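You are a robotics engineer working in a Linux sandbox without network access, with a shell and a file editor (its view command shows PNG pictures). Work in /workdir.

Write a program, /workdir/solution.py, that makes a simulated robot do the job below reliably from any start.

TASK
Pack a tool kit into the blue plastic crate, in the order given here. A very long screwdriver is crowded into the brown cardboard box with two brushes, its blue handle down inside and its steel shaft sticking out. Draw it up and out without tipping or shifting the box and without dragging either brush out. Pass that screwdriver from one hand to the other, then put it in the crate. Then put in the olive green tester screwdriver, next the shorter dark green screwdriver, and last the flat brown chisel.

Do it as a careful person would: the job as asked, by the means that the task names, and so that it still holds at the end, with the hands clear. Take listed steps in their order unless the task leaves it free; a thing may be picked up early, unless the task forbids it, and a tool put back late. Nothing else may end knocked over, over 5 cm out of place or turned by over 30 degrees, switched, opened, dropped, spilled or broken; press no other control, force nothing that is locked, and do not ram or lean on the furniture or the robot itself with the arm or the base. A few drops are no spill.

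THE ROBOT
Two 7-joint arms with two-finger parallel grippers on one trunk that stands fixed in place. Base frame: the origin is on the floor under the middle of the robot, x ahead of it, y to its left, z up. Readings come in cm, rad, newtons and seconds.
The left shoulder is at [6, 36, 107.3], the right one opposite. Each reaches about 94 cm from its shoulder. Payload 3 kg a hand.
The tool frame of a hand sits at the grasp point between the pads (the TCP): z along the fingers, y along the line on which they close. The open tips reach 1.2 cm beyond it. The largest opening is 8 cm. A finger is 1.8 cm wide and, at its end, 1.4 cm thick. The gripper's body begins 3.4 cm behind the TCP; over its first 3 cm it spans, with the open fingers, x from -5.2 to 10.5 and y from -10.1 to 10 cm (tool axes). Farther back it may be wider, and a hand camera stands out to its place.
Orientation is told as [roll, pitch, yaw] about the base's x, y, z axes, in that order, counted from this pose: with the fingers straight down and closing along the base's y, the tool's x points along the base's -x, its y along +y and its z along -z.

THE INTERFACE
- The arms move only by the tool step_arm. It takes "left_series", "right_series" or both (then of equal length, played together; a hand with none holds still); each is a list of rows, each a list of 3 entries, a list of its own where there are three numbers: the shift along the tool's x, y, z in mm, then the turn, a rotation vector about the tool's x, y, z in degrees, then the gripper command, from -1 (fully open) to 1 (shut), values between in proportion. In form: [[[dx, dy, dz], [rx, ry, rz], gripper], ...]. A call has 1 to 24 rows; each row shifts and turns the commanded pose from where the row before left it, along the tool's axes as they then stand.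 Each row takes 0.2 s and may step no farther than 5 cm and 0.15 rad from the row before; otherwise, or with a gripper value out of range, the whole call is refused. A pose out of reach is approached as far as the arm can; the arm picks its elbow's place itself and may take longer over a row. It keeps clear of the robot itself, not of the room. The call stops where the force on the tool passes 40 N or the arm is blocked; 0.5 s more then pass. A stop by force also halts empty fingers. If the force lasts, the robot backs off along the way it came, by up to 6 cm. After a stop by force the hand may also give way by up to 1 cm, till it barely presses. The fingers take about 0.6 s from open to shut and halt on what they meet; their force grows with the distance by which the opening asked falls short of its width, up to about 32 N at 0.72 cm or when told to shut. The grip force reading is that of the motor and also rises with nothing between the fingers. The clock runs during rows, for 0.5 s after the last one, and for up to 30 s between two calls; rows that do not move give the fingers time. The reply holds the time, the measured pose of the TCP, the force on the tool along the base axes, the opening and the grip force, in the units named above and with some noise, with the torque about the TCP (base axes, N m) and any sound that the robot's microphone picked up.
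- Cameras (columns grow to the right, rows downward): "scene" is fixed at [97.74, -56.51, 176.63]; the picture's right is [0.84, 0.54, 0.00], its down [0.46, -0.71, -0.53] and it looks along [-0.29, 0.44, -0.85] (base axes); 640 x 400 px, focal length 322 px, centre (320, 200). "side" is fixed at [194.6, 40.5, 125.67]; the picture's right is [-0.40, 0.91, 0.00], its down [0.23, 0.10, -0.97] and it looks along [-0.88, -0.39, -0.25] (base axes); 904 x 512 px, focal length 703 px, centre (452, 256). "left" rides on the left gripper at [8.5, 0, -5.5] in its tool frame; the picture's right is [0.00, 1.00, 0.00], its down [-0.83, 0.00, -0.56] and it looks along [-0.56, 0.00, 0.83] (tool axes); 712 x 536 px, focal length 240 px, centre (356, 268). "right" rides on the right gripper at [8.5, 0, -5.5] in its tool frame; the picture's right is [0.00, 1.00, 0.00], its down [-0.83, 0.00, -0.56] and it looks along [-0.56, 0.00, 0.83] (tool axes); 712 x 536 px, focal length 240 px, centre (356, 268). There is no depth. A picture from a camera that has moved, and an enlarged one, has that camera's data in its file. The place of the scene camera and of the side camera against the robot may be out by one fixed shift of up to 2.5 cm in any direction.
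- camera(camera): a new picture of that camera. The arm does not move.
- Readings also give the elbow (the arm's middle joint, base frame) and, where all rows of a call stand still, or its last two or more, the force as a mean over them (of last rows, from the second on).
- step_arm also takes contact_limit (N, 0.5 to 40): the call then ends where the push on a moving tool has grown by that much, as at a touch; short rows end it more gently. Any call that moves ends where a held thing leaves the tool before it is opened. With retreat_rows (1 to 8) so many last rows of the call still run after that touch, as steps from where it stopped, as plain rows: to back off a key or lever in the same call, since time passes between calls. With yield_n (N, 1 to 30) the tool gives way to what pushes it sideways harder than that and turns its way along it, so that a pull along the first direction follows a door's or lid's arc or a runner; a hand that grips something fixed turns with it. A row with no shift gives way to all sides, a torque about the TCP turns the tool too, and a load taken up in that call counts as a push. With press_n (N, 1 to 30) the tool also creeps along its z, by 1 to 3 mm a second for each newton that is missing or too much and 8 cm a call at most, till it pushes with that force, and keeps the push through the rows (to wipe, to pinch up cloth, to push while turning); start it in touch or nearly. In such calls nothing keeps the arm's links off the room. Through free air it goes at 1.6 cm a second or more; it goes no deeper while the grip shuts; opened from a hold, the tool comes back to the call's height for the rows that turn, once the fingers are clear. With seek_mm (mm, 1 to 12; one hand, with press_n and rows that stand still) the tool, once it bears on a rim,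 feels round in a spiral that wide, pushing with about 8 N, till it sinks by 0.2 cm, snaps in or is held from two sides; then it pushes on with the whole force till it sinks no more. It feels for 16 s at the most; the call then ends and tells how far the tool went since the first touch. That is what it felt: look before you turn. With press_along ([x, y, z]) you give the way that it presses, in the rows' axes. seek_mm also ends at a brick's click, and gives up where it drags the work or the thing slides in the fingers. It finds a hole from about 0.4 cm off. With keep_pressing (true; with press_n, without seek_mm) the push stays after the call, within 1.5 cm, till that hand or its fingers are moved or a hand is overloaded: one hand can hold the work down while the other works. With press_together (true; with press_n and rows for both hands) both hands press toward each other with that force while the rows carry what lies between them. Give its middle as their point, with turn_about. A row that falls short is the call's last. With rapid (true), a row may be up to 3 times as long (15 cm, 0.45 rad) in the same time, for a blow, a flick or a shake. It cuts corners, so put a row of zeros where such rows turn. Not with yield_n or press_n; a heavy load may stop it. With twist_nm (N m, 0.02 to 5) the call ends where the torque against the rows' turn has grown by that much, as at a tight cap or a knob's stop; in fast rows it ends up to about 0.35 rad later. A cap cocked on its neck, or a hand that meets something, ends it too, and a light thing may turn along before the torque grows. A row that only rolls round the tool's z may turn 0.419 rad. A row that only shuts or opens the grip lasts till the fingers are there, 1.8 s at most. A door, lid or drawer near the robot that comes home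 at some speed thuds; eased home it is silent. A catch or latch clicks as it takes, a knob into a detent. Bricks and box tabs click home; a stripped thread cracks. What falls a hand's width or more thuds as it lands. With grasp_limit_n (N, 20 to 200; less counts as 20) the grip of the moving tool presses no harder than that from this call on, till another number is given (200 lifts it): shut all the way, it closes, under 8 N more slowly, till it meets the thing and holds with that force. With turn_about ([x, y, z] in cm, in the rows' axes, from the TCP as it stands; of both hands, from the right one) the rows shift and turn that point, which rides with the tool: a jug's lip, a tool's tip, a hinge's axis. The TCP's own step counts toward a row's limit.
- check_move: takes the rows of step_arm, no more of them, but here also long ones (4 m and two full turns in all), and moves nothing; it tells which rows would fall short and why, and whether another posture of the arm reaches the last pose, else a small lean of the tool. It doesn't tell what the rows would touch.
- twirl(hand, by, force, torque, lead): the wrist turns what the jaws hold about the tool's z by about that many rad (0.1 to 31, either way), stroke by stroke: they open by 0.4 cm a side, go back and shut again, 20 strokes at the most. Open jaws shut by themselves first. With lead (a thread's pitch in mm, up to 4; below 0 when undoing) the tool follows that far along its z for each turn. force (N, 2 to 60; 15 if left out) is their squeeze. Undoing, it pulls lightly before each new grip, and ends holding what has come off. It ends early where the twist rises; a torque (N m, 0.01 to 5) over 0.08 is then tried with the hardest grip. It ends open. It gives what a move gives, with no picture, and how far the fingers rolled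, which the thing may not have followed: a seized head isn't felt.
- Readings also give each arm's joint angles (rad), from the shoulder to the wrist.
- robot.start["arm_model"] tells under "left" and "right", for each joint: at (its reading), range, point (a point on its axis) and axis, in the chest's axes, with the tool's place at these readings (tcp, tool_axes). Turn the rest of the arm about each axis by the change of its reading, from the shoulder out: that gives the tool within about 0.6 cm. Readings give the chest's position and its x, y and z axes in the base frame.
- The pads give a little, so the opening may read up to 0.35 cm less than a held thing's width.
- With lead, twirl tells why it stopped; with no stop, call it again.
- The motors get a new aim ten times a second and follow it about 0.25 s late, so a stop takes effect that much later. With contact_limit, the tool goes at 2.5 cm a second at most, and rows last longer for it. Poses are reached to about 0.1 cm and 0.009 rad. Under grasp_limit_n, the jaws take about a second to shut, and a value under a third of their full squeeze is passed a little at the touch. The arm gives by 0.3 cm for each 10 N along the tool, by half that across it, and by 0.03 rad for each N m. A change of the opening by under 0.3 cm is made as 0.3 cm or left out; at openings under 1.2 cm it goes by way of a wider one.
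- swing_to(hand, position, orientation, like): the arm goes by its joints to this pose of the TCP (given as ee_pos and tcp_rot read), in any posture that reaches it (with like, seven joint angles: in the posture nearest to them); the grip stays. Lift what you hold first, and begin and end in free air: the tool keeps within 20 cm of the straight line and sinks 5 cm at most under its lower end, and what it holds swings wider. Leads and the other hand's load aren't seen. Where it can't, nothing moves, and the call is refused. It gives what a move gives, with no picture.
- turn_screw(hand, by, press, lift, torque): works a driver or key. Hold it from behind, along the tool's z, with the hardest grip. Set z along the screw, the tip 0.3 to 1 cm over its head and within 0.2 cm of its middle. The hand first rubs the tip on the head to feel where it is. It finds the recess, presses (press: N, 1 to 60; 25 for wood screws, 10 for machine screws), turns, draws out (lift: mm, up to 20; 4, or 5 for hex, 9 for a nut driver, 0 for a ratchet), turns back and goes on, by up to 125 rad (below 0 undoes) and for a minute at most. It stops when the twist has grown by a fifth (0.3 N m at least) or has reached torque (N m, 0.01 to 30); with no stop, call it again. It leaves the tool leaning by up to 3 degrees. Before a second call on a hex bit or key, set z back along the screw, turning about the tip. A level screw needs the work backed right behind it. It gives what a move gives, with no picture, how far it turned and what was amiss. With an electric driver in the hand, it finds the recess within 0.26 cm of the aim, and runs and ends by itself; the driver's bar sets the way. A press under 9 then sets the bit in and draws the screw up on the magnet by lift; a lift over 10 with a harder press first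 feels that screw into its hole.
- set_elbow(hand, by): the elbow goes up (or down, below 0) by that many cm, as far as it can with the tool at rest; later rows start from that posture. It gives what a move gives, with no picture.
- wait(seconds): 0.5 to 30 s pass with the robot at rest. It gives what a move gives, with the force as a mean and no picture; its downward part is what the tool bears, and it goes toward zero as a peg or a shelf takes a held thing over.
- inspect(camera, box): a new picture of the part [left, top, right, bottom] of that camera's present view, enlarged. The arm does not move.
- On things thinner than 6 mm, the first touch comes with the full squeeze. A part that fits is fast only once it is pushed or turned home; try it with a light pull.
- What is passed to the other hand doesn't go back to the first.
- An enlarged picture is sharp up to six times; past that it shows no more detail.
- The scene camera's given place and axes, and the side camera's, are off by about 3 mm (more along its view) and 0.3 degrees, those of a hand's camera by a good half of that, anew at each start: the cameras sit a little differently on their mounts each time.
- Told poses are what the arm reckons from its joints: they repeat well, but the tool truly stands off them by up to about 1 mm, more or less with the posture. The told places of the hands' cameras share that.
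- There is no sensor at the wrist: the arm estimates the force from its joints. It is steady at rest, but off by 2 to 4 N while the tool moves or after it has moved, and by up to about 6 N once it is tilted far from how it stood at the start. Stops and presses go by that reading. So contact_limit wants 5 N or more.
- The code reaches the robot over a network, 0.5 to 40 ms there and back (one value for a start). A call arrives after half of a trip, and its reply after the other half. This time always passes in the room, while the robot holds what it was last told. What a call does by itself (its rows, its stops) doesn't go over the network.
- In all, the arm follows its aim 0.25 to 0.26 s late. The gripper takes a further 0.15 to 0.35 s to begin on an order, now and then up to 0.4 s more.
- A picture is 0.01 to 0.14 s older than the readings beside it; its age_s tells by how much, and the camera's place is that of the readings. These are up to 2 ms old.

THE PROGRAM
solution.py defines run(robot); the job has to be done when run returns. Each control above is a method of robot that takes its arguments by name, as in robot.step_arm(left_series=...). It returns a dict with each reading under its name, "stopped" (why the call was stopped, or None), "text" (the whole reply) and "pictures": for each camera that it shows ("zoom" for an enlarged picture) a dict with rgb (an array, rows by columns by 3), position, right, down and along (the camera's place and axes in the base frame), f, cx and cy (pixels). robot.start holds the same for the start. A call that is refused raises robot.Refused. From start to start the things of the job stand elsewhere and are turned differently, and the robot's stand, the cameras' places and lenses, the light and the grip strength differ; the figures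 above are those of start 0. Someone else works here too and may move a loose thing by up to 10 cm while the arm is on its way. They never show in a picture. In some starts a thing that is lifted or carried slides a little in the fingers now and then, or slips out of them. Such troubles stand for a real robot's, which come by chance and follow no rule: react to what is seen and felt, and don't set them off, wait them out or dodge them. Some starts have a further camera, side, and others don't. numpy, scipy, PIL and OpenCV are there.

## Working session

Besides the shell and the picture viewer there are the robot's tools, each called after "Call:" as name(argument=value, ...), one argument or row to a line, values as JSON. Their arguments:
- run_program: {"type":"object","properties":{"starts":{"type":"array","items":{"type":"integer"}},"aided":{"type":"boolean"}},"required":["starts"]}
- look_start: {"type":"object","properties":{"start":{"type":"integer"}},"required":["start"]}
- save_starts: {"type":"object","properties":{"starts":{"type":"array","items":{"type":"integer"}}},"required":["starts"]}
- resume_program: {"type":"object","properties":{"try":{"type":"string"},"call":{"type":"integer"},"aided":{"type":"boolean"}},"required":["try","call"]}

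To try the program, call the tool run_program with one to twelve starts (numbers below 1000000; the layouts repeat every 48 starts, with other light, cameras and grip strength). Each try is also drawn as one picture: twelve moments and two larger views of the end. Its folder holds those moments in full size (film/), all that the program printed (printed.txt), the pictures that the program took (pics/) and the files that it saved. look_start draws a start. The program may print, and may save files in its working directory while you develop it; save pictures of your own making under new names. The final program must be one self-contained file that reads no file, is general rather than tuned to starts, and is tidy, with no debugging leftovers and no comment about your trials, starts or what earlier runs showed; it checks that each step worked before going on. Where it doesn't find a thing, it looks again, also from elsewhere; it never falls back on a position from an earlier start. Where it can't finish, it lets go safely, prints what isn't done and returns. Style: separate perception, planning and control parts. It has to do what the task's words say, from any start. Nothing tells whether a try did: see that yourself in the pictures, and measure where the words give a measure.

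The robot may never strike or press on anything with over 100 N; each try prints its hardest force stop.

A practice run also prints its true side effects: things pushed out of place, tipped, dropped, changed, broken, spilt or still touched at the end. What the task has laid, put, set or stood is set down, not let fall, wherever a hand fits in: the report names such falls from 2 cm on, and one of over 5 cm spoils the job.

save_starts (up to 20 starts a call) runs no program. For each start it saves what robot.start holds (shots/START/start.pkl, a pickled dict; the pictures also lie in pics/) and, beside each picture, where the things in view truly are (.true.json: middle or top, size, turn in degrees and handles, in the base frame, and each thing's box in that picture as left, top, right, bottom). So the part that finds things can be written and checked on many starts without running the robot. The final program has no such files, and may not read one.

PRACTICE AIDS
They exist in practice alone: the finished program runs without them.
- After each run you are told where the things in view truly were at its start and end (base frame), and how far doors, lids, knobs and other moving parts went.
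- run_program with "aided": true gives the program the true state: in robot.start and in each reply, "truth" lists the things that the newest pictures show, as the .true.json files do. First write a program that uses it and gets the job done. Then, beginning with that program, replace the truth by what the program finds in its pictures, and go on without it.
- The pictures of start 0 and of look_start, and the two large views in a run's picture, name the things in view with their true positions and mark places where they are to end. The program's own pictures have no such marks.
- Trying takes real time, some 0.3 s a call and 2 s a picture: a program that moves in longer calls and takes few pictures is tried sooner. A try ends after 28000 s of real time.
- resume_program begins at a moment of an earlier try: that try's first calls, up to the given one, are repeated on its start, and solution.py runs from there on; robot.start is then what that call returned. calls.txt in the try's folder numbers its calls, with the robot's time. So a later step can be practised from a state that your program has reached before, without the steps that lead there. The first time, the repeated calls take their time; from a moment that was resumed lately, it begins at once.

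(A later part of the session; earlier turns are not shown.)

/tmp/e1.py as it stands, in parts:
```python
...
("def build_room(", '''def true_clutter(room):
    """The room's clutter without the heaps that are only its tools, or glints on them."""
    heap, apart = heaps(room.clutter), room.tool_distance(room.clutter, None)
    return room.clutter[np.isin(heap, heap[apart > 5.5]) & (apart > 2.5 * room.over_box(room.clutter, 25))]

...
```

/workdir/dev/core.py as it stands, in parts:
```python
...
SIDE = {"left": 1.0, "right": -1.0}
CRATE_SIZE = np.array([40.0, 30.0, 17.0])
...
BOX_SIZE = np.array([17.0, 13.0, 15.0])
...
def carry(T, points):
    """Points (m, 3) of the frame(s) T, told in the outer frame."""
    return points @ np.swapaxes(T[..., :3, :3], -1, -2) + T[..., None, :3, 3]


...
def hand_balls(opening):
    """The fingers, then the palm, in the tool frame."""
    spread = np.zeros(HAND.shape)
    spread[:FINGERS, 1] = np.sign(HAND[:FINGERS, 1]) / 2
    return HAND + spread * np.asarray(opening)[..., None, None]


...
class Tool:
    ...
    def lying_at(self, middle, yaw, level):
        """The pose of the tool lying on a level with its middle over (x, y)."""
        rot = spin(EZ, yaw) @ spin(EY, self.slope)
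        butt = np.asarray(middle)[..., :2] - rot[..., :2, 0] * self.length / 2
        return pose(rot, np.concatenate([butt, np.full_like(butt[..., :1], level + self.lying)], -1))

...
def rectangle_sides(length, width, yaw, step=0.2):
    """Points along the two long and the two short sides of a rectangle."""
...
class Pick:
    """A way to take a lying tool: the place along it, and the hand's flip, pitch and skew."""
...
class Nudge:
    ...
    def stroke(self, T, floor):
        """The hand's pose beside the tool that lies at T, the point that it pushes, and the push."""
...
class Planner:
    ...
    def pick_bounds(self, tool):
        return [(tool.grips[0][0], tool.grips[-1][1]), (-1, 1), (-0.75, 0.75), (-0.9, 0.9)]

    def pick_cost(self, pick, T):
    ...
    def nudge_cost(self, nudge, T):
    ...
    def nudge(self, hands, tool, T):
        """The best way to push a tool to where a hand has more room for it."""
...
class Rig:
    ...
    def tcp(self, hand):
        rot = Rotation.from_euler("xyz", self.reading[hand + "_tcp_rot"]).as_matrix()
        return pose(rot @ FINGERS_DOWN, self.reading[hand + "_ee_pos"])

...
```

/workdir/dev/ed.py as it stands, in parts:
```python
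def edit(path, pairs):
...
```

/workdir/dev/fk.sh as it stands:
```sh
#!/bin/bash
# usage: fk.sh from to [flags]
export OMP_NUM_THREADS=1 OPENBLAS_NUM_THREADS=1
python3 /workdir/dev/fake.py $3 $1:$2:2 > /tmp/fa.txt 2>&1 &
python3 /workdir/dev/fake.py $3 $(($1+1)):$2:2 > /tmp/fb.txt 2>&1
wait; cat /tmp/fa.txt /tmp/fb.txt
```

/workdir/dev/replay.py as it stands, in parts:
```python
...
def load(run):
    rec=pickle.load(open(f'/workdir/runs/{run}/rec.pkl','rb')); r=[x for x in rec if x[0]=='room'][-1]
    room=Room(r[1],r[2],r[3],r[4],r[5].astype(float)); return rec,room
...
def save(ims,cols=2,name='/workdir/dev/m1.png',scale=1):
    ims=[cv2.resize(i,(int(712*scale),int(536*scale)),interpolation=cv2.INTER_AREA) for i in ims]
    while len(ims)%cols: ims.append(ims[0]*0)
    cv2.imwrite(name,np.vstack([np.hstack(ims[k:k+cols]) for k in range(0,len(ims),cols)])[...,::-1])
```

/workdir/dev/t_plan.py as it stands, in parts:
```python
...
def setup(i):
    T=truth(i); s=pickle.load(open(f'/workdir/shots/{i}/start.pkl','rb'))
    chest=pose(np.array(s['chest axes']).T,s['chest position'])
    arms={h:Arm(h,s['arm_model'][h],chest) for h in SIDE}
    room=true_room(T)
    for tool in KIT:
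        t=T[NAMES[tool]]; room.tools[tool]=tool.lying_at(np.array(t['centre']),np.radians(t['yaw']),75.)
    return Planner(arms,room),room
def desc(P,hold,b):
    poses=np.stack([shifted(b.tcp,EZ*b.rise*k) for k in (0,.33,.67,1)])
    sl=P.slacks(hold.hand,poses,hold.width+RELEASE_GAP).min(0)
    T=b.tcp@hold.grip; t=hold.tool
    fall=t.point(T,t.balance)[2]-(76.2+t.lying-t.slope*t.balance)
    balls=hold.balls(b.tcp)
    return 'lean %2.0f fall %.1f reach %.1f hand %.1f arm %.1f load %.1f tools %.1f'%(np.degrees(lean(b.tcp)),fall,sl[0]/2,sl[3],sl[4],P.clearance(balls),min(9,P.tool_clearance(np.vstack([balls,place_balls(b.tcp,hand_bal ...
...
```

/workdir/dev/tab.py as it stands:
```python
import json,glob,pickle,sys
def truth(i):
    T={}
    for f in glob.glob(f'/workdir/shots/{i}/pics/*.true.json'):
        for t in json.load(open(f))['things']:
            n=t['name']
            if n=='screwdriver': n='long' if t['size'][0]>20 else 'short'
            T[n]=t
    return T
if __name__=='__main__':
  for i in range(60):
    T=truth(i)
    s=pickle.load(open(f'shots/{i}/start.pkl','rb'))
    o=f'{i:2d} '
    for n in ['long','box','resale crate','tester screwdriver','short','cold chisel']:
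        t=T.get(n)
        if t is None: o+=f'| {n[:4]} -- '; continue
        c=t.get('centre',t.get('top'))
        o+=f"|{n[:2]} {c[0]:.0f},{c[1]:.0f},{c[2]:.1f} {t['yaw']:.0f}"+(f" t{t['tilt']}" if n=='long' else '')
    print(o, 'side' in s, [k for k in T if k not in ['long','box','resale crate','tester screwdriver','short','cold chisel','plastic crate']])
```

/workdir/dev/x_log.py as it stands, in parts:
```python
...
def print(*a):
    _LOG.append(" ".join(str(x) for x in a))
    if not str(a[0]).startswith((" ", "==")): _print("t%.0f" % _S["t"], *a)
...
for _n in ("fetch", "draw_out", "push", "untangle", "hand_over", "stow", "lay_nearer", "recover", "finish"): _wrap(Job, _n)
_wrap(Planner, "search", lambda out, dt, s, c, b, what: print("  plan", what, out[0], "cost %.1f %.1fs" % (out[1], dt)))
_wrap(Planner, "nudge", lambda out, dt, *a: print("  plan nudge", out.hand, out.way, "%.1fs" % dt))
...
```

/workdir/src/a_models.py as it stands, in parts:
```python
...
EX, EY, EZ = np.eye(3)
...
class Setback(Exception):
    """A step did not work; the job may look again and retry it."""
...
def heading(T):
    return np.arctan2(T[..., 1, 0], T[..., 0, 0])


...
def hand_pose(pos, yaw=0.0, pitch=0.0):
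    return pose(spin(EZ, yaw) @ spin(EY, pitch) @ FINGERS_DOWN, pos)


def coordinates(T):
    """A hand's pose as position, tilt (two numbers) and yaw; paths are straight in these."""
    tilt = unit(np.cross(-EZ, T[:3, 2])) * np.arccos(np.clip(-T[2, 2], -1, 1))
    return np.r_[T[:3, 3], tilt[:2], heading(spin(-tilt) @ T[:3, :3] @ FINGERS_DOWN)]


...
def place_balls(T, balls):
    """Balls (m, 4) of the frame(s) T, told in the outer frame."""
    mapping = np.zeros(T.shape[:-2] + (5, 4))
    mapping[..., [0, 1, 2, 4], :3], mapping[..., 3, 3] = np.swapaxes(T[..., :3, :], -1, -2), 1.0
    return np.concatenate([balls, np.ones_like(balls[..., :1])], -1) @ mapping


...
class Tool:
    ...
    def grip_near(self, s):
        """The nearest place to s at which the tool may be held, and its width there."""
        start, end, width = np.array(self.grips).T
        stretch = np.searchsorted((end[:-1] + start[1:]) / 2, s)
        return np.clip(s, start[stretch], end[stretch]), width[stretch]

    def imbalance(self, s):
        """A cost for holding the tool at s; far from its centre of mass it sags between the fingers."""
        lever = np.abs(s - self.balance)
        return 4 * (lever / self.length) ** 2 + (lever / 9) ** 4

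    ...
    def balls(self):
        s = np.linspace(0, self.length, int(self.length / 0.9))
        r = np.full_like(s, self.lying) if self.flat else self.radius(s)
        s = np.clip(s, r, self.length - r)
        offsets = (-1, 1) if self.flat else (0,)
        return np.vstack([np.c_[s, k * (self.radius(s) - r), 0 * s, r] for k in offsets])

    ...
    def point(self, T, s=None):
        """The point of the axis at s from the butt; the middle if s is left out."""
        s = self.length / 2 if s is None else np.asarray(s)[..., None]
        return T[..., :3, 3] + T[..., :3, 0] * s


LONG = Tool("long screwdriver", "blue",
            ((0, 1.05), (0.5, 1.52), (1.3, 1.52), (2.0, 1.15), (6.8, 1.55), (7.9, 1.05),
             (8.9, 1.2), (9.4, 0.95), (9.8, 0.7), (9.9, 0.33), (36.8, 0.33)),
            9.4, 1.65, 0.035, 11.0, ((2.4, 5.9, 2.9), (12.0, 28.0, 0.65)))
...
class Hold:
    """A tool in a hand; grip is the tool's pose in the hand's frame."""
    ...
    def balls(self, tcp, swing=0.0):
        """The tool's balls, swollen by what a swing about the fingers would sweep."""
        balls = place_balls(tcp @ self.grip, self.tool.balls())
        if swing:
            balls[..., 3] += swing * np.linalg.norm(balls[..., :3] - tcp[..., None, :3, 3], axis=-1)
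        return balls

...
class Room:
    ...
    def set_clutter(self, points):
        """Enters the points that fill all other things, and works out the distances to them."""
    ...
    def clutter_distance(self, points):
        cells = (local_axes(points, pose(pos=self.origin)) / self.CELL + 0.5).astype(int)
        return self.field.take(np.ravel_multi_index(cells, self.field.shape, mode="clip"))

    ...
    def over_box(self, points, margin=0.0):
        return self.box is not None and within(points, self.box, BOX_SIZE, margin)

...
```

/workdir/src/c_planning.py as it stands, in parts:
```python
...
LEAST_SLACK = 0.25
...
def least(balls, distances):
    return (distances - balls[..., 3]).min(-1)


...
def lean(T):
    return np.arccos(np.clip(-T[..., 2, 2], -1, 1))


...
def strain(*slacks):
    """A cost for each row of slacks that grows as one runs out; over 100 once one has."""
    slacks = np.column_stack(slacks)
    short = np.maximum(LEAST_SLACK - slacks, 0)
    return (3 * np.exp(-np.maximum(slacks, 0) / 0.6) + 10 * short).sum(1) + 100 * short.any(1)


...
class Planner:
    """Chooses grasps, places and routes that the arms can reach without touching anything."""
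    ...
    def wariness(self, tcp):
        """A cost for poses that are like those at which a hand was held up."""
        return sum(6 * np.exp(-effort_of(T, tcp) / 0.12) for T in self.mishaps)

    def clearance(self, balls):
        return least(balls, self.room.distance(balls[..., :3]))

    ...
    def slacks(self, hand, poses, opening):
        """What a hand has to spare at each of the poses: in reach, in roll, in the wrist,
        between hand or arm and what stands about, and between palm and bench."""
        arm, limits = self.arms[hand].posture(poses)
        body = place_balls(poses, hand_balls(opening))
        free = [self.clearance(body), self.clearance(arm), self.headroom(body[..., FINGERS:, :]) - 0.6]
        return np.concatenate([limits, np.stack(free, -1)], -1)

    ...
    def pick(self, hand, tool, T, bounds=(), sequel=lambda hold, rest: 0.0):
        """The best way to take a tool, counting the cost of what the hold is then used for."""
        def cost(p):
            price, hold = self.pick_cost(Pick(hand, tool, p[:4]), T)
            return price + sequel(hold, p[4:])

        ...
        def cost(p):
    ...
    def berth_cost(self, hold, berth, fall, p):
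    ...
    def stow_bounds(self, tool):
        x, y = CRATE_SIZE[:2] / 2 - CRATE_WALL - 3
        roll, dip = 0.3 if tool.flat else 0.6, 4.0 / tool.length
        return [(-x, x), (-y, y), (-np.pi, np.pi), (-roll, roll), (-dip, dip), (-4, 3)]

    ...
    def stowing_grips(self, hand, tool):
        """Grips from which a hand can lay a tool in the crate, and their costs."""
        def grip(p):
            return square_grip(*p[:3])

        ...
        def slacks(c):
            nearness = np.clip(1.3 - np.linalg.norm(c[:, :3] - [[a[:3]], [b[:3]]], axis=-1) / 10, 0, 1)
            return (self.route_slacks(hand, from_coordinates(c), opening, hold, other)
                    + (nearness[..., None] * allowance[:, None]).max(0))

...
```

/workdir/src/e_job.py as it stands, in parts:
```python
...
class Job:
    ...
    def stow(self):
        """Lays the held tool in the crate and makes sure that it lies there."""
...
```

```bash
cd /workdir; python3 - <<'E'
s=open('/tmp/e1.py').read()
s=s.replace("np.isin(heap, heap[apart > 5.5]) & (apart > 2.5 * room.over_box(room.clutter, 25))","np.isin(heap, heap[apart > 5.5])")
s=s.replace("The room's clutter without the heaps that are only its tools, or glints on them.","The room's clutter without the small heaps that glints on its tools have added.")
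s+='''
edit('a_models.py', [("from collections import Counter\\n","from collections import Counter, defaultdict\\n")])
edit('c_planning.py', [
("""def optimise(cost, bounds, rng, effort=1.0):
    \\"\\"\\"The cheapest parameters that a random search within the bounds finds, and their cost.\\"\\"\\"
""","""def optimise(cost, bounds, rng, effort=1.0, hints=()):
    \\"\\"\\"The cheapest parameters that a random search within the bounds finds, and their cost.
    Hints are parameters that are worth trying.\\"\\"\\"
"""),
("    pool = rng.uniform(low, high, (int(1500 * effort), len(low)))\\n",
 "    pool = np.clip(np.vstack([rng.uniform(low, high, (int(1500 * effort), len(low))), *hints]), low, high)\\n"),
("""        self.rng = np.random.default_rng(0)

    def search(self, cost, bounds, what):
        for effort in (1.0, 3.0):
            best, price = optimise(cost, bounds, self.rng, effort)
""","""        self.rng = np.random.default_rng(0)
        self.stowings = defaultdict(list)   # for each tool, the grips and berths in the crate found so far

    def search(self, cost, bounds, what, hints=()):
        for effort in (1.0, 3.0):
            best, price = optimise(cost, bounds, self.rng, effort, hints)
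"""),
("""    def headroom(self, balls):""","""    def litter(self, balls):
        \\"\\"\\"How likely bits too low to be seen lie by the balls, from 0 to 1; they lie round the clutter.\\"\\"\\"
        return np.exp(-np.maximum(least(balls, self.room.clutter_distance(balls[..., :3])), 0) / 8)

    def headroom(self, balls):"""),
("""        squared = self.clearance(hold.balls(tcp)) + max(1.5 - self.clearance(place_balls(T, pick.tool.balls())), 0)
""","""        lying, squared = place_balls(T, pick.tool.balls()), hold.balls(tcp)
        room_to_turn = self.clearance(squared) + max(1.5 - self.clearance(lying), 0)
"""),
("np.maximum(squared, LEAST_SLACK))","np.maximum(room_to_turn, LEAST_SLACK))"),
("""        cost += 1.5 * lean(tcp) ** 2 + 0.45 * skew * hold.lever + 8 * skew ** 2 + pick.tool.imbalance(hold.place)
        return cost + self.wariness(tcp), hold
""","""        cost += skew * hold.lever * (0.4 + 0.1 * hold.lever * self.litter(squared)) + 8 * skew ** 2
        return cost + 1.5 * lean(tcp) ** 2 + pick.tool.imbalance(hold.place) + self.wariness(tcp), hold
"""),
("""        roll, dip = 0.3 if tool.flat else 0.6, 4.0 / tool.length
        return [(-x, x), (-y, y), (-np.pi, np.pi), (-roll, roll), (-dip, dip), (-4, 3)]
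""","""        roll = 0.3 if tool.flat else 0.6
        return [(-x, x), (-y, y), (-np.pi, np.pi), (-roll, roll), (-0.36, 4.0 / tool.length), (-4, 3)]
"""),
("""        best, _ = self.search(cost, self.stow_bounds(hold.tool), f"lay the {hold.tool.name} in the crate")
""","""        hints = [way[3:] for way in self.stowings[hold.tool]]
        best, _ = self.search(cost, self.stow_bounds(hold.tool), f"lay the {hold.tool.name} in the crate", hints)
"""),
("""        again = [self.slacks(taker, hand_pose(hold.tool.point(T, hold.tool.balance) + EZ, heading(T) + turn), 5.0)
                 for turn in (0, np.pi)]
""","""        grips = hold.tool.point(T, hold.tool.grip_near(hold.tool.balance * np.array([[0.4], [1.1], [1.9]]))[0])
        again = [self.slacks(taker, hand_pose(grips + EZ, heading(T) + turn), 5.0).min(0) for turn in (0, np.pi)]
"""),
("""        return self.berth_cost(hold, berth, fall, p) + open_bench + np.minimum(*(strain(s) for s in again))
""","""        cost = self.berth_cost(hold, berth, fall, p) + open_bench + 4 * self.litter(balls)
        return cost + np.minimum(*(strain(s) for s in again))
"""),
("        for effort in (1.0, 3.0):\\n            found = [optimise", "        raise Setback(f\\"there is no clear way to lay", """        for effort in (1.0, 3.0):
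            found = [optimise(cost, [stretch[:2], (flip, flip), (-0.6, 0.6)] + self.stow_bounds(tool),
                              self.rng, effort, self.stowings[tool]) for stretch in tool.grips for flip in (-1, 1)]
            found = [(way, price) for way, price in found if price < 100]
            if found:
                self.stowings[tool] += [way for way, _ in found]
                return np.array([grip(way) for way, _ in found]), np.array([price for _, price in found])
"""),
])
edit('e_job.py', [
("""        if LONG not in room.tools and self.note""","""        room.set_clutter(true_clutter(room))
        if LONG not in room.tools and self.note"""),
("[1].min() + 3\\n","[1].min() + 1 + 0.2 * tool.length\\n"),
])
'''
open('/tmp/e1.py','w').write(s)
E
dev/py /tmp/e1.py; sed -i 's/_wrap(Planner, "search", lambda out, dt, s, c, b, what:/_wrap(Planner, "search", lambda out, dt, s, c, b, what, *h:/' dev/x_log.py; python3 dev/build.py x_log.py; grep -n "search\|optimise" dev/fake.py; cat > dev/t_31.py <<'E'
import sys,time; from replay import *
from t_plan import setup,desc
rec,room=load(sys.argv[1])
P0,room0=setup(int(sys.argv[2]))
for k in range(5):
    P=Planner(P0.arms,room); P.rng=np.random.default_rng(k)
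    t0=time.time()
    try:
        g=P.stowing_grips('left',LONG); print(g[1],[round(float(Hold('left',LONG,x).place),1) for x in g[0]],'%.1fs'%(time.time()-t0))
        h=Hold('left',LONG,g[0][g[1].argmin()]); b=P.stow(h,hand_pose((60,20,110))); print('    ',desc(P,h,b),coordinates(b.tcp),'dip %.2f'%(b.tcp@h.grip)[2,0],b.gap)
    except Setback as e: print(e)
E
dev/py dev/t_31.py 034_start31 31
```

```text
2289 lines
[13.61 20.71] [20.3, 17.3] 1.6s
     lean 25 fall 2.2 reach 0.5 hand 0.5 arm 0.3 load 1.1 tools 9.0 [92.03 20.74 81.86 -0.11 -0.43 -1.21] dip 0.23 0.0
[16.09] [14.7] 1.6s
     lean 23 fall 2.7 reach 0.4 hand 0.3 arm 0.4 load 0.4 tools 9.0 [90.85 19.29 81.2  -0.17 -0.36  0.55] dip 0.28 0.0
[14.29 14.06] [17.4, 17.9] 5.9s
     lean 30 fall 2.4 reach 0.3 hand 0.3 arm 0.5 load 1.1 tools 9.0 [91.26 21.63 81.52 -0.42 -0.33 -2.68] dip 0.24 0.0
[14.8  15.65] [19.7, 16.4] 1.2s
     lean 25 fall 2.3 reach 0.4 hand 0.3 arm 0.3 load 0.9 tools 9.0 [91.92 20.78 81.75 -0.17 -0.41 -1.19] dip 0.23 0.0
[15.7] [20.7] 1.0s
     lean 26 fall 2.4 reach 0.5 hand 0.6 arm 0.3 load 1.4 tools 9.0 [92.27 20.68 82.23 -0.1  -0.45 -1.22] dip 0.25 0.0
```

```bash
cd /workdir; dev/fk.sh 31 39
```

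```text
 31 ok   falls 2.1 1.0 1.5 1.3 hand 0.3 arm 0.3 load 0.8 other 3.1 reach 0.4 shoves 0 grasps 6 t257 cpu29
 33 ok   falls 1.4 1.7 1.5 1.5 hand 0.8 arm 1.3 load 1.0 other 3.1 reach 1.1 shoves 0 grasps 5 t212 cpu25
 35 ok   falls 0.3 0.6 0.2 0.6 hand 0.5 arm 2.7 load 1.6 other 5.1 reach 1.0 shoves 0 grasps 5 t220 cpu22
 37 ok   falls 0.3 0.2 0.1 0.2 hand 1.0 arm 2.1 load -0.2 other 2.6 reach 0.9 shoves 0 grasps 6 t235 cpu28
 32 ok   falls 0.3 0.2 0.5 0.7 hand 0.9 arm 2.7 load 0.3 other 4.4 reach 2.2 shoves 0 grasps 6 t269 cpu29
 34 ok   falls 0.3 0.1 0.1 0.4 hand 1.8 arm 2.7 load 2.3 other 1.8 reach 3.2 shoves 0 grasps 5 t216 cpu14
 36 ok   falls 0.3 0.2 0.2 0.1 hand 0.2 arm 2.0 load 0.4 other 6.5 reach 1.2 shoves 0 grasps 5 t209 cpu17
 38 ok   falls 0.3 0.1 0.4 0.6 hand 1.8 arm 2.4 load 2.0 other 3.0 reach 1.6 shoves 0 grasps 6 t247 cpu17
```

Call:
run_program(
  starts=[31,127,34,35,38,39,184,41,42,43,44,45],
  aided=true,
)

```text
start 31: the program ran to its end; ended at 428 s after 183 calls; force stops 0; side effects: none; picture: runs/035_start31/film.png
truly, at the start (base frame, cm): screwdriver middle [81.7, -25.6, 76.1], turned -90.0 degrees; resale crate top [92.3, 24.1, 76.2], turned 71.0 degrees; tester screwdriver middle [68.2, -21.7, 75.7], turned -43.0 degrees; screwdriver middle [60.1, -8.5, 75.8], turned -169.0 degrees; cold chisel middle [57.2, -28.5, 75.5], turned -60.0 degrees; box middle [104.8, -12.2, 82.5], turned 68.0 degrees
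truly, at the end (base frame, cm): screwdriver middle [93.5, 22.4, 77.2], turned 31.0 degrees; resale crate top [92.7, 24.1, 76.2], turned 71.0 degrees; tester screwdriver middle [90.0, 26.5, 76.9], turned -1.0 degrees; screwdriver middle [89.2, 21.5, 77.5], turned 5.0 degrees; cold chisel middle [87.9, 24.2, 76.7], turned 12.0 degrees; box middle [104.8, -12.2, 82.5], turned 68.0 degrees
t141 The long screwdriver is in the crate.
t193 The tester screwdriver is in the crate.
t257 The short screwdriver is in the crate.
t414 The chisel is in the crate.

start 127: the program ran to its end; ended at 412 s after 173 calls; force stops 0; side effects: none; picture: runs/035_start127/film.png
truly, at the start (base frame, cm): screwdriver middle [81.7, -25.6, 76.1], turned -90.0 degrees; resale crate top [92.3, 24.1, 76.2], turned 71.0 degrees; tester screwdriver middle [68.2, -21.7, 75.7], turned -43.0 degrees; screwdriver middle [60.1, -8.5, 75.8], turned -169.0 degrees; cold chisel middle [57.2, -28.5, 75.5], turned -60.0 degrees; box middle [104.8, -12.2, 82.5], turned 68.0 degrees
truly, at the end (base frame, cm): screwdriver middle [92.8, 21.9, 77.2], turned 30.0 degrees; resale crate top [92.3, 24.1, 76.2], turned 71.0 degrees; tester screwdriver middle [89.1, 26.4, 76.9], turned -2.0 degrees; screwdriver middle [85.4, 24.7, 76.9], turned -179.0 degrees; cold chisel middle [83.4, 20.6, 76.7], turned -175.0 degrees; box middle [104.8, -12.2, 82.5], turned 68.0 degrees
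t150 The long screwdriver is in the crate.
t172 Setback: the left hand lost what it held.
t210 Setback: the tester screwdriver no longer lies by the fingers.
t251 Setback: a move was stopped: stopped in row 9 (left hand): the held thing left the tool; the commanded pose is now the measured one.
t300 The tester screwdriver is in the crate.
t342 The short screwdriver is in the crate.
t403 The chisel is in the crate.

start 34: the program ran to its end; ended at 374 s after 149 calls; force stops 0; side effects: none; picture: runs/035_start34/film.png
truly, at the start (base frame, cm): screwdriver middle [65.7, -29.2, 76.0], turned -78.0 degrees; resale crate top [77.8, 31.5, 76.2], turned 167.0 degrees; tester screwdriver middle [55.0, -13.7, 75.7], turned -2.0 degrees; screwdriver middle [57.6, -8.4, 75.7], turned 157.0 degrees; cold chisel middle [50.4, -21.4, 75.5], turned 49.0 degrees; box middle [80.3, -13.9, 82.5], turned -57.0 degrees; hand brush middle [77.0, -8.8, 89.4], turned -57.0 degrees; plastic crate middle [77.8, 31.5, 83.5], turned 167.0 degrees
truly, at the end (base frame, cm): screwdriver middle [78.0, 28.4, 77.2], turned -41.0 degrees; resale crate top [77.8, 31.5, 76.2], turned 167.0 degrees; tester screwdriver middle [87.8, 32.5, 76.9], turned 20.0 degrees; screwdriver middle [79.2, 37.0, 76.9], turned 96.0 degrees; cold chisel middle [69.9, 27.5, 76.7], turned 98.0 degrees; box middle [80.3, -13.9, 82.5], turned -57.0 degrees
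t159 The long screwdriver is in the crate.
t219 The tester screwdriver is in the crate.
t236 Setback: the short screwdriver no longer lies by the fingers.
t311 The short screwdriver is in the crate.
t370 The chisel is in the crate.

start 35: the program ran to its end; ended at 321 s after 139 calls; force stops 0; side effects: none; picture: runs/035_start35/film.png
truly, at the start (base frame, cm): screwdriver middle [81.7, -25.6, 76.1], turned -90.0 degrees; resale crate top [82.0, 23.0, 76.2], turned 0.0 degrees; tester screwdriver middle [70.3, 1.8, 75.7], turned -167.0 degrees; screwdriver middle [70.5, -5.9, 75.8], turned -176.0 degrees; cold chisel middle [60.3, -19.8, 75.5], turned 83.0 degrees; box middle [92.6, -5.1, 82.6], turned -77.0 degrees
truly, at the end (base frame, cm): screwdriver middle [81.9, 24.7, 77.2], turned 29.0 degrees; resale crate top [82.0, 23.0, 76.2], turned 0.0 degrees; tester screwdriver middle [85.1, 21.3, 76.9], turned 173.0 degrees; screwdriver middle [70.6, 25.3, 76.9], turned -134.0 degrees; cold chisel middle [79.6, 15.9, 76.7], turned 120.0 degrees; box middle [92.6, -5.1, 82.6], turned -77.0 degrees
t135 The long screwdriver is in the crate.
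t199 The tester screwdriver is in the crate.
t219 Setback: a move was stopped: stopped in row 5 (left hand): the held thing left the tool; the commanded pose is now the measured one.
t268 The short screwdriver is in the crate.
t316 The chisel is in the crate.

start 38: the program ran to its end; ended at 287 s after 119 calls; force stops 0; side effects: none; picture: runs/035_start38/film.png
truly, at the start (base frame, cm): screwdriver middle [76.7, -30.6, 76.1], turned -90.0 degrees; resale crate top [67.9, 22.0, 76.2], turned -50.0 degrees; tester screwdriver middle [56.4, -28.6, 75.7], turned 6.0 degrees; screwdriver middle [56.5, -16.2, 75.8], turned -138.0 degrees; cold chisel middle [56.4, -36.6, 75.5], turned 105.0 degrees; box middle [98.1, -32.8, 82.5], turned -139.0 degrees
truly, at the end (base frame, cm): screwdriver middle [66.9, 21.1, 77.2], turned -81.0 degrees; resale crate top [67.9, 22.0, 76.2], turned -50.0 degrees; tester screwdriver middle [77.9, 17.3, 76.9], turned -5.0 degrees; screwdriver middle [58.7, 25.5, 76.9], turned -175.0 degrees; cold chisel middle [61.8, 19.5, 76.7], turned 62.0 degrees; box middle [98.1, -32.8, 82.5], turned -139.0 degrees
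t122 The long screwdriver is in the crate.
t176 The tester screwdriver is in the crate.
t229 The short screwdriver is in the crate.
t282 The chisel is in the crate.

start 39: the program ran to its end; ended at 348 s after 148 calls; force stops 0; side effects: none; picture: runs/035_start39/film.png
truly, at the start (base frame, cm): screwdriver middle [76.7, -25.6, 76.1], turned -90.0 degrees; resale crate top [87.7, 28.7, 76.2], turned -56.0 degrees; tester screwdriver middle [51.7, -4.1, 75.7], turned -98.0 degrees; screwdriver middle [67.3, -5.9, 75.8], turned 106.0 degrees; cold chisel middle [52.1, -30.5, 75.5], turned 64.0 degrees; box middle [103.4, -12.6, 82.5], turned 57.0 degrees; plastic crate middle [87.7, 28.7, 83.5], turned -56.0 degrees
truly, at the end (base frame, cm): screwdriver middle [87.7, 28.5, 77.2], turned 92.0 degrees; resale crate top [88.0, 28.7, 76.2], turned -56.0 degrees; tester screwdriver middle [80.6, 31.2, 76.9], turned 53.0 degrees; screwdriver middle [84.0, 28.3, 76.9], turned 57.0 degrees; cold chisel middle [79.7, 38.3, 76.7], turned -84.0 degrees; box middle [103.4, -12.6, 82.5], turned 57.0 degrees
t154 The long screwdriver is in the crate.
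t191 Setback: the left hand lost what it held.
t238 The tester screwdriver is in the crate.
t284 The short screwdriver is in the crate.
t340 The chisel is in the crate.

start 184: the program ran to its end; ended at 426 s after 162 calls; force stops 0; side effects: none; picture: runs/035_start184/film.png
truly, at the start (base frame, cm): screwdriver middle [76.7, -20.6, 76.1], turned -90.0 degrees; resale crate top [77.0, 28.0, 76.2], turned 0.0 degrees; tester screwdriver middle [54.3, 23.3, 75.7], turned 94.0 degrees; screwdriver middle [67.1, -1.1, 75.8], turned -169.0 degrees; cold chisel middle [61.7, -9.3, 75.5], turned 112.0 degrees; box middle [87.1, 4.1, 82.5], turned -178.0 degrees
truly, at the end (base frame, cm): screwdriver middle [77.8, 31.3, 77.2], turned 23.0 degrees; resale crate top [77.3, 28.0, 76.2], turned 0.0 degrees; tester screwdriver middle [82.9, 23.7, 76.9], turned -71.0 degrees; screwdriver middle [74.7, 23.5, 76.9], turned -134.0 degrees; cold chisel middle [87.0, 28.4, 76.7], turned 151.0 degrees; box middle [87.1, 4.1, 82.5], turned -178.0 degrees
t135 The long screwdriver is in the crate.
t234 Setback: the right elbow has strayed.
t324 The tester screwdriver is in the crate.
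t370 The short screwdriver is in the crate.
t422 The chisel is in the crate.

start 41: the program ran to its end; ended at 315 s after 129 calls; force stops 0; side effects: none; picture: runs/035_start41/film.png
truly, at the start (base frame, cm): screwdriver middle [71.7, -25.6, 76.1], turned -90.0 degrees; resale crate top [75.7, 29.8, 76.2], turned -41.0 degrees; tester screwdriver middle [46.0, 9.8, 75.7], turned 71.0 degrees; screwdriver middle [51.6, -14.5, 75.8], turned -123.0 degrees; cold chisel middle [50.7, -33.3, 75.5], turned 121.0 degrees; box middle [95.9, -12.2, 82.5], turned 72.0 degrees; plastic crate middle [75.7, 29.8, 83.5], turned -41.0 degrees
truly, at the end (base frame, cm): screwdriver middle [78.4, 32.0, 77.2], turned -13.0 degrees; resale crate top [75.7, 29.8, 76.2], turned -41.0 degrees; tester screwdriver middle [76.1, 27.6, 76.9], turned 150.0 degrees; screwdriver middle [80.6, 17.3, 76.9], turned -88.0 degrees; cold chisel middle [75.9, 38.8, 76.7], turned -158.0 degrees; box middle [95.9, -12.2, 82.5], turned 72.0 degrees
t149 The long screwdriver is in the crate.
t205 The tester screwdriver is in the crate.
t252 The short screwdriver is in the crate.
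t311 The chisel is in the crate.

start 42: the program ran to its end; ended at 324 s after 138 calls; force stops 0; side effects: none; picture: runs/035_start42/film.png
truly, at the start (base frame, cm): screwdriver middle [76.7, -25.6, 76.1], turned -90.0 degrees; resale crate top [84.3, 22.4, 76.2], turned -179.0 degrees; tester screwdriver middle [69.5, 2.7, 75.7], turned -9.0 degrees; screwdriver middle [57.4, -5.2, 75.8], turned -95.0 degrees; cold chisel middle [49.1, -30.0, 75.5], turned -87.0 degrees; box middle [100.7, -29.0, 82.5], turned 174.0 degrees
truly, at the end (base frame, cm): screwdriver middle [84.5, 22.0, 77.2], turned -31.0 degrees; resale crate top [84.2, 22.8, 76.2], turned -180.0 degrees; tester screwdriver middle [91.2, 28.9, 76.9], turned 48.0 degrees; screwdriver middle [77.5, 16.6, 76.9], turned -116.0 degrees; cold chisel middle [83.1, 15.6, 76.7], turned -77.0 degrees; box middle [100.7, -29.0, 82.5], turned 174.0 degrees
t160 The long screwdriver is in the crate.
t218 The tester screwdriver is in the crate.
t264 The short screwdriver is in the crate.
t319 The chisel is in the crate.

start 43: the program ran to its end; ended at 145 s after 42 calls; force stops 1, the hardest at 40 N; side effects: shard b46 was pushed out of place; picture: runs/035_start43/film.png
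truly, at the start (base frame, cm): screwdriver middle [71.7, -25.6, 76.1], turned -90.0 degrees; resale crate top [74.7, 21.8, 76.2], turned -88.0 degrees; tester screwdriver middle [51.7, -2.9, 75.7], turned 53.0 degrees; screwdriver middle [61.6, -11.5, 75.8], turned -11.0 degrees; cold chisel middle [55.3, -30.9, 75.5], turned 10.0 degrees; box middle [83.3, -17.9, 82.5], turned 52.0 degrees; hand brush middle [79.6, -22.7, 89.4], turned 52.0 degrees; wire brush middle [76.9, -19.0, 86.1], turned 50.0 degrees
truly, at the end (base frame, cm): screwdriver middle [77.4, -23.6, 76.0], turned -60.0 degrees; resale crate top [74.7, 21.8, 76.2], turned -88.0 degrees; tester screwdriver middle [51.7, -2.9, 75.7], turned 53.0 degrees; screwdriver middle [61.6, -11.5, 75.8], turned -11.0 degrees; cold chisel middle [55.3, -30.9, 75.5], turned 10.0 degrees; box middle [85.9, -17.5, 82.5], turned 48.0 degrees
t69 Setback: there is no clear route for the right hand.
t77 Setback: there is no clear route for the right hand.
t84 Setback: there is no clear route for the right hand.
t92 Setback: there is no clear route for the right hand.
t100 Setback: there is no clear route for the right hand.
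t110 Setback: there is no clear route for the right hand.
t120 Stopped: the long screwdriver could not be packed.
t120 Not packed: long screwdriver, tester screwdriver, short screwdriver, chisel.

start 44: the program ran to its end; ended at 395 s after 160 calls; force stops 0; side effects: none; picture: runs/035_start44/film.png
truly, at the start (base frame, cm): screwdriver middle [83.1, -31.0, 76.0], turned -101.0 degrees; resale crate top [96.2, 25.9, 76.2], turned -11.0 degrees; tester screwdriver middle [73.6, -4.7, 75.7], turned 165.0 degrees; screwdriver middle [79.2, -14.7, 75.7], turned -10.0 degrees; cold chisel middle [58.2, -27.5, 75.5], turned -66.0 degrees; box middle [108.6, -19.3, 82.5], turned 18.0 degrees
truly, at the end (base frame, cm): screwdriver middle [94.4, 27.5, 77.2], turned 26.0 degrees; resale crate top [96.2, 25.9, 76.2], turned -11.0 degrees; tester screwdriver middle [89.2, 34.2, 76.9], turned 4.0 degrees; screwdriver middle [85.2, 25.3, 76.9], turned -163.0 degrees; cold chisel middle [89.3, 30.2, 76.7], turned 5.0 degrees; box middle [108.6, -19.3, 82.5], turned 18.0 degrees
t175 The long screwdriver is in the crate.
t233 The tester screwdriver is in the crate.
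t338 The short screwdriver is in the crate.
t387 The chisel is in the crate.

start 45: the program ran to its end; ended at 292 s after 124 calls; force stops 0; side effects: none; picture: runs/035_start45/film.png
truly, at the start (base frame, cm): screwdriver middle [71.7, -20.6, 76.1], turned -90.0 degrees; resale crate top [70.4, 35.3, 76.2], turned -97.0 degrees; tester screwdriver middle [52.8, 8.4, 75.7], turned -24.0 degrees; screwdriver middle [57.4, -7.0, 75.8], turned -53.0 degrees; cold chisel middle [55.9, -21.5, 75.5], turned 21.0 degrees; box middle [89.9, -6.8, 82.5], turned 89.0 degrees; plastic crate middle [70.4, 35.3, 83.5], turned -97.0 degrees
truly, at the end (base frame, cm): screwdriver middle [71.5, 34.8, 77.2], turned -64.0 degrees; resale crate top [70.4, 35.3, 76.2], turned -97.0 degrees; tester screwdriver middle [68.1, 28.6, 76.9], turned 97.0 degrees; screwdriver middle [77.0, 39.6, 76.9], turned -37.0 degrees; cold chisel middle [63.7, 36.1, 76.7], turned 5.0 degrees; box middle [89.9, -6.8, 82.5], turned 89.0 degrees
t126 The long screwdriver is in the crate.
t182 The tester screwdriver is in the crate.
t230 The short screwdriver is in the crate.
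t284 The chisel is in the crate.
```

```bash
cd /workdir; cut -c1-200 runs/035_start43/log.txt | sed -n '18,200p' | grep -v "recover"
```

```text
    #13 t8 r 4r [66.01, -25.98, 119.99] [-0.    0.05  0.  ] w 7.99 F [1.2, -0.2, 0.9]  
    #14 camera {'camera': 'left'}
    #15 camera {'camera': 'right'}
  room level 75.27 crate [74.62 21.75] 92.4 box (array([ 82.75, -17.25]), 51) 27034 9s
    #16 inspect {'camera': 'left', 'box': [161, 0, 549, 292]}
    #17 inspect {'camera': 'right', 'box': [164, 0, 551, 291]}
  sight long screwdriver [ 71.48 -25.41  76.27] -90 s0.69 e0.73 v0.72 | [ 71.47 -25.41  76.27] -90 s0.67 e0.72 v0.71 | [ 71.39 -25.75  76.27] -90 s0.66 e0.71 v1.00 true ([71.7, -25.6, 76.1], -90.0, 2)
  sight tester screwdriver [51.51 -3.11 75.98] 53 s0.68 e0.75 v1.00 | [51.8  -2.74 75.98] 52 s0.58 e0.70 v1.00 | [48.53 -7.15 75.98] -126 s0.34 e0.60 v1.00 true ([51.7, -2.9, 75.7], 53.0, 0) 0.1s
  sight short screwdriver [ 61.59 -11.27  76.03] -12 s0.71 e0.75 v1.00 | [ 61.42 -11.75  76.03] -12 s0.69 e0.73 v1.00 | [ 56.93 -10.66  76.03] 164 s0.36 e0.58 v1.00 true ([61.6, -11.5, 75.8], -11.0, 0
  sight chisel [ 55.01 -31.09  75.82] 9 s0.48 e0.52 v1.00 | [ 76.05 -42.38  75.82] 173 s0.27 e0.33 v1.00 | [ 81.58 -47.44  75.82] 134 s0.21 e0.53 v0.91 true ([55.3, -30.9, 75.5], 10.0, 1) 4.5s
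== fetch long screwdriver
  plan take the long screwdriver [  6.14  -0.88  -0.23   0.58  59.07 -18.58  25.3    0.56   0.88  -0.42   0.82] cost 34.6 6.5s
  plan take the long screwdriver [  8.58  -0.6   -0.23   0.51  53.59 -16.31  -0.87  -0.1    0.02   0.  ] cost 36.9 1.1s
  plan take the long screwdriver [ 7.55 -0.49 -0.25  0.51 46.61 11.72  1.55  0.09 -0.02  0.  ] cost 33.6 1.1s
  route left 1 0.1s
    #18 t50 l 15r [49.99, 52.05, 120.95] [-0.  -0.2 -0.5] w 7.99 F [-3.8, 0.7, 0.4]  
  route right 1 0.0s
    #19 t54 r 15r [70.1, -10.65, 87.55] [ 0.   -0.23 -0.99] w 7.31 F [1.8, -0.6, 0.2]  
    #20 camera {'camera': 'right'}
  again long screwdriver [ 71.35 -25.65  76.27] -90 s0.76 e0.76 v0.74 expected [ 71.48 -25.41  76.27] true ([71.7, -25.6, 76.1], -90.0, 2) 0.0s
    #21 t55 r 2r [70.34, -11.39, 85.49] [ 0.   -0.23 -1.  ] w 7.31 F [1.4, 0.3, 0.1]  
    #22 t59 r 17r c [71.41, -13.05, 77.56] [ 0.   -0.23 -1.  ] w 7.31 F [1.3, 0.2, 1.6]  
    #23 t62 r 24r c [71.49, -13.12, 76.39] [ 0.   -0.23 -1.  ] w 7.31 F [0.1, 0.8, 1.6] stopped in row 16 (right hand): the force on the tool changed by as much as was asked; the commanded pose now  
    #24 t63 r 2r [71.49, -13.11, 76.48] [ 0.   -0.23 -1.  ] w 7.31 F [0.3, 0.2, 1.1]  
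    #25 camera {'camera': 'right'}
  last long screwdriver [ 71.79 -25.82  76.02] -90 s0.53 e0.61 v0.69 expected [ 71.35 -25.65  76.02] true ([71.7, -25.6, 76.1], -90.0, 2)
    #26 t65 r 1r [71.46, -13.13, 76.43] [ 0.   -0.23 -1.  ] w 2.89 F [-0.2, -1.1, 0.4]  
    #27 t66 r 1r [71.45, -13.14, 76.47] [ 0.   -0.23 -1.  ] w 2.89 F [0.8, -1.0, -0.3]  
    #28 t69 r 7r c [71.38, -13.12, 80.03] [ 0.   -0.23 -1.  ] w 2.89 F [0.6, -0.4, -0.3]  
== hand_over
  plan pass the long screwdriver [74.02 -8.78 26.    2.83 -0.69  0.79  0.8 ] cost 3.4 1.2s
Setback: there is no clear route for the right hand.
    #29 t77 r 1r [71.36, -13.12, 80.01] [ 0.   -0.23 -1.  ] w 2.89 F [0.4, -0.7, -0.4]  
== hand_over
  plan pass the long screwdriver [ 78.99 -10.44  26.     0.57   0.8   -0.69   0.85] cost 3.3 0.9s
Setback: there is no clear route for the right hand.
    #30 t84 r 1r [71.36, -13.12, 80.01] [ 0.   -0.23 -1.  ] w 2.89 F [0.2, -0.7, -0.4]  
== hand_over
  plan pass the long screwdriver [ 64.95 -17.76  25.65   0.54   0.9   -0.5    0.79] cost 3.3 1.0s
Setback: there is no clear route for the right hand.
    #31 t92 r 1r [71.36, -13.12, 80.01] [ 0.   -0.23 -1.  ] w 2.86 F [0.1, -0.8, -0.5]  
== hand_over
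  plan pass the long screwdriver [ 62.8  -20.09  26.     0.65   0.9   -0.48   0.97] cost 3.3 1.0s
Setback: there is no clear route for the right hand.
    #32 t100 r 1r [71.36, -13.12, 80.01] [ 0.   -0.23 -1.  ] w 2.86 F [0.0, -0.8, -0.3]  
== hand_over
  plan pass the long screwdriver [ 65.07 -18.03  25.71   0.55   0.77  -0.52   0.98] cost 3.4 1.2s
Setback: there is no clear route for the right hand.
    #33 t110 r 1r [71.36, -13.12, 80.01] [ 0.   -0.23 -1.  ] w 2.86 F [-0.3, -0.8, -0.4]  
== hand_over
  plan pass the long screwdriver [74.74 -9.92 25.83  2.86 -0.77  0.71  1.  ] cost 3.4 1.3s
Setback: there is no clear route for the right hand.
    #34 t120 r 1r [71.36, -13.12, 80.01] [ 0.   -0.23 -1.  ] w 2.86 F [-0.4, -1.0, -0.4]  
Stopped: the long screwdriver could not be packed.
Not packed: long screwdriver, tester screwdriver, short screwdriver, chisel.
== finish
== lay_nearer
  plan lay the long screwdriver on the bench [46.91 11.41  1.55  0.1   0.01  0.  ] cost 3.0 0.9s
    #35 t130 r 10r c [71.41, -13.14, 76.38] [ 0.   -0.23 -1.  ] w 2.86 F [1.9, 1.6, 0.6] stopped in row 9 (right hand): the force on the tool passed its limit at 40 N (the readings are from after the 
    #36 t131 r 3r c [71.41, -13.18, 76.38] [ 0.   -0.23 -1.  ] w 2.86 F [1.9, 0.8, 0.8] stopped in row 2 (right hand): the force on the tool changed by as much as was asked; the commanded pose now l 
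    #37 t132 r 2r [71.4, -13.17, 76.66] [ 0.   -0.23 -1.  ] w 2.86 F [2.3, 1.0, -2.2]  
    #38 t133 r 1r [71.4, -13.17, 76.68] [ 0.   -0.23 -1.  ] w 4.45 F [1.2, -0.5, -0.3]  
    #39 t137 r 14r c [71.39, -13.09, 83.71] [ 0.   -0.23 -1.  ] w 4.45 F [0.1, -0.9, 1.7]  
  route right 2 0.2s
    #40 t139 r 10r [58.68, -20.05, 104.71] [ 0.   -0.23 -1.  ] w 4.45 F [0.2, -1.4, 0.3]  
    #41 t144 r 20r [49.91, -51.94, 121.1] [-0.  -0.2  0.5] w 4.45 F [2.1, 1.5, 0.3]  
    #42 set_elbow {'hand': 'right', 'by': 30} None
```

View /workdir/runs/035_start43/film.png

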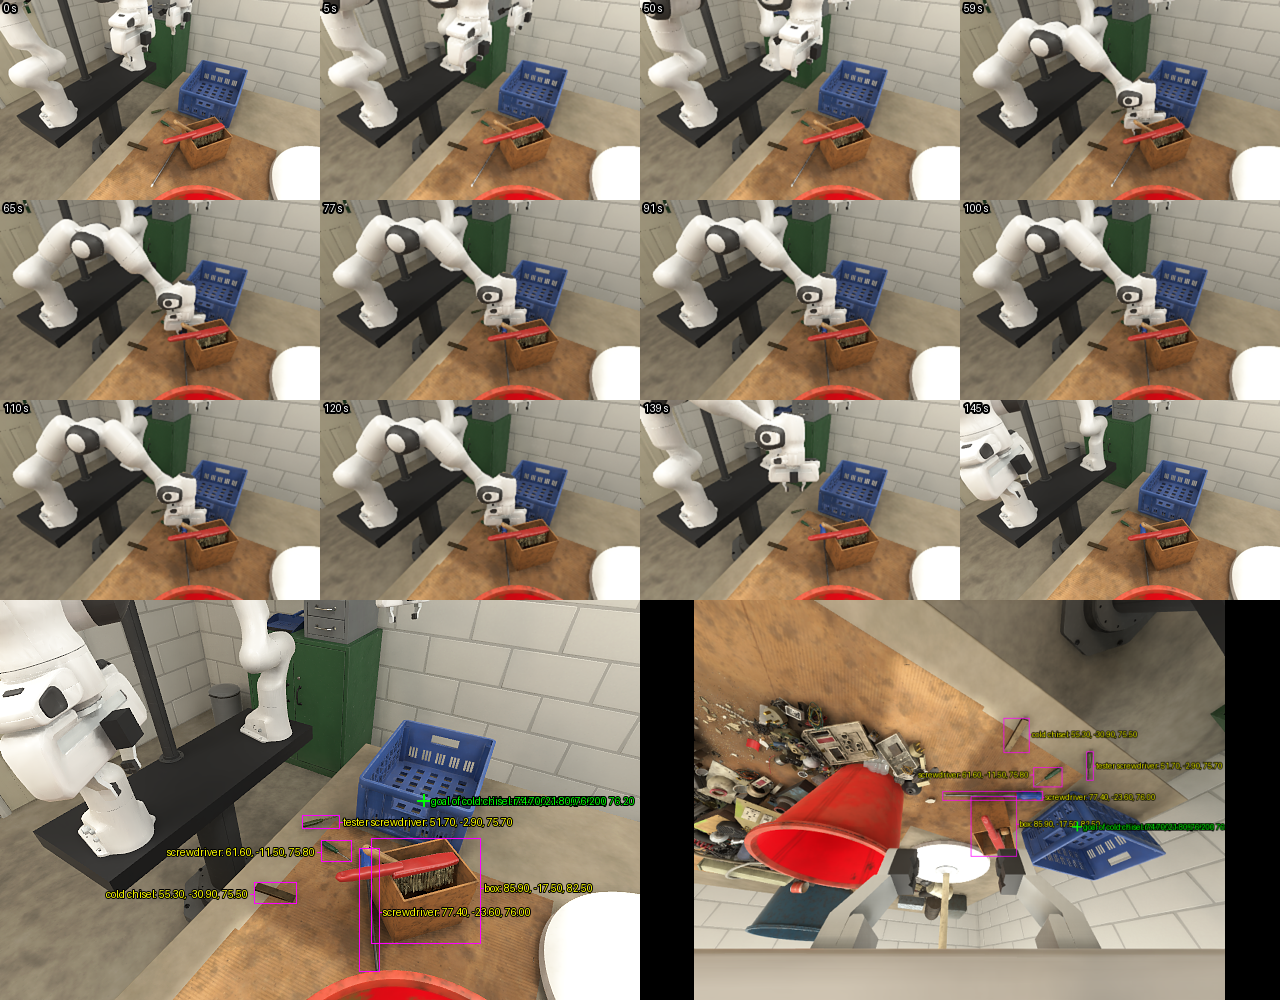

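```bash
cd /workdir; cat > dev/t_43.py <<'E'
import sys,time; from replay import *
from t_plan import setup,desc
rec,room=load(sys.argv[1])
P0,room0=setup(int(sys.argv[2]))
room.tools={t:t.lying_at(t.point(T),heading(T),room.level) for t,T in room0.tools.items()}
room.set_clutter(true_clutter(room))
P=Planner(P0.arms,room); T=room.tools[LONG]
im=np.full((536,712,3),255,np.uint8)
def px(p): return (int(356-(p[1]+15)*7),int(268-(p[0]-72)*7))
c=room.clutter[np.argsort(room.clutter[:,2])]
for p in c: cv2.circle(im,px(p),2,tuple(int(x) for x in cv2.applyColorMap(np.uint8([[min(255,(p[2]-75)*10)]]),cv2.COLORMAP_JET)[0,0,::-1]),-1)
for F,S in((room.box,BOX_SIZE),(room0.box,BOX_SIZE),(room.crate,CRATE_SIZE)):
    for p in carry(F,np.vstack(rectangle_sides(*S[:2],0))@np.eye(2,3)): cv2.circle(im,px(p),1,(0,0,0) if F is not room0.box else (0,200,0),-1)
def balls(b,col):
    for p in b: cv2.circle(im,px(p),max(1,int(p[3]*7)),col,1)
for t,X in room.tools.items(): balls(place_balls(X,t.balls()),(0,0,255))
for hand in SIDE:
    for sk in (0.0,0.15,0.3):
        b=P.pick_bounds(LONG); b[3]=(-sk,sk)
        p,cst=optimise(lambda p:P.pick_cost(Pick(hand,LONG,p),T)[0],b,P.rng,3); print(hand,sk,p,'%.1f'%cst)
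n=P.nudge(SIDE,LONG,T); st,pt,push=n.stroke(T,room.level); print(n.hand,n.way,pt,push,P.nudge_cost(replace(n,way=n.way[:,None]),T))
balls(place_balls(st,hand_balls(8))[::3],(255,0,255))
save([im],cols=1)
E
dev/py dev/t_43.py 035_start43 43
```

```text
left 0.0 [ 2.4  -0.34 -0.13  0.  ] 124.1
left 0.15 [ 2.4  -0.35 -0.13  0.  ] 124.1
left 0.3 [ 2.4  -0.53 -0.12  0.  ] 124.1
right 0.0 [ 2.4   0.66 -0.29  0.  ] 119.5
right 0.15 [ 2.4   0.96 -0.29  0.  ] 119.5
right 0.3 [ 2.4   0.07 -0.29  0.  ] 119.5
right [31.95  0.84 -0.28  2.03 -3.14 -0.08  0.08] [ 71.7  -39.14  75.8 ] [-2.82  0.8   0.  ] [-0.1]
```

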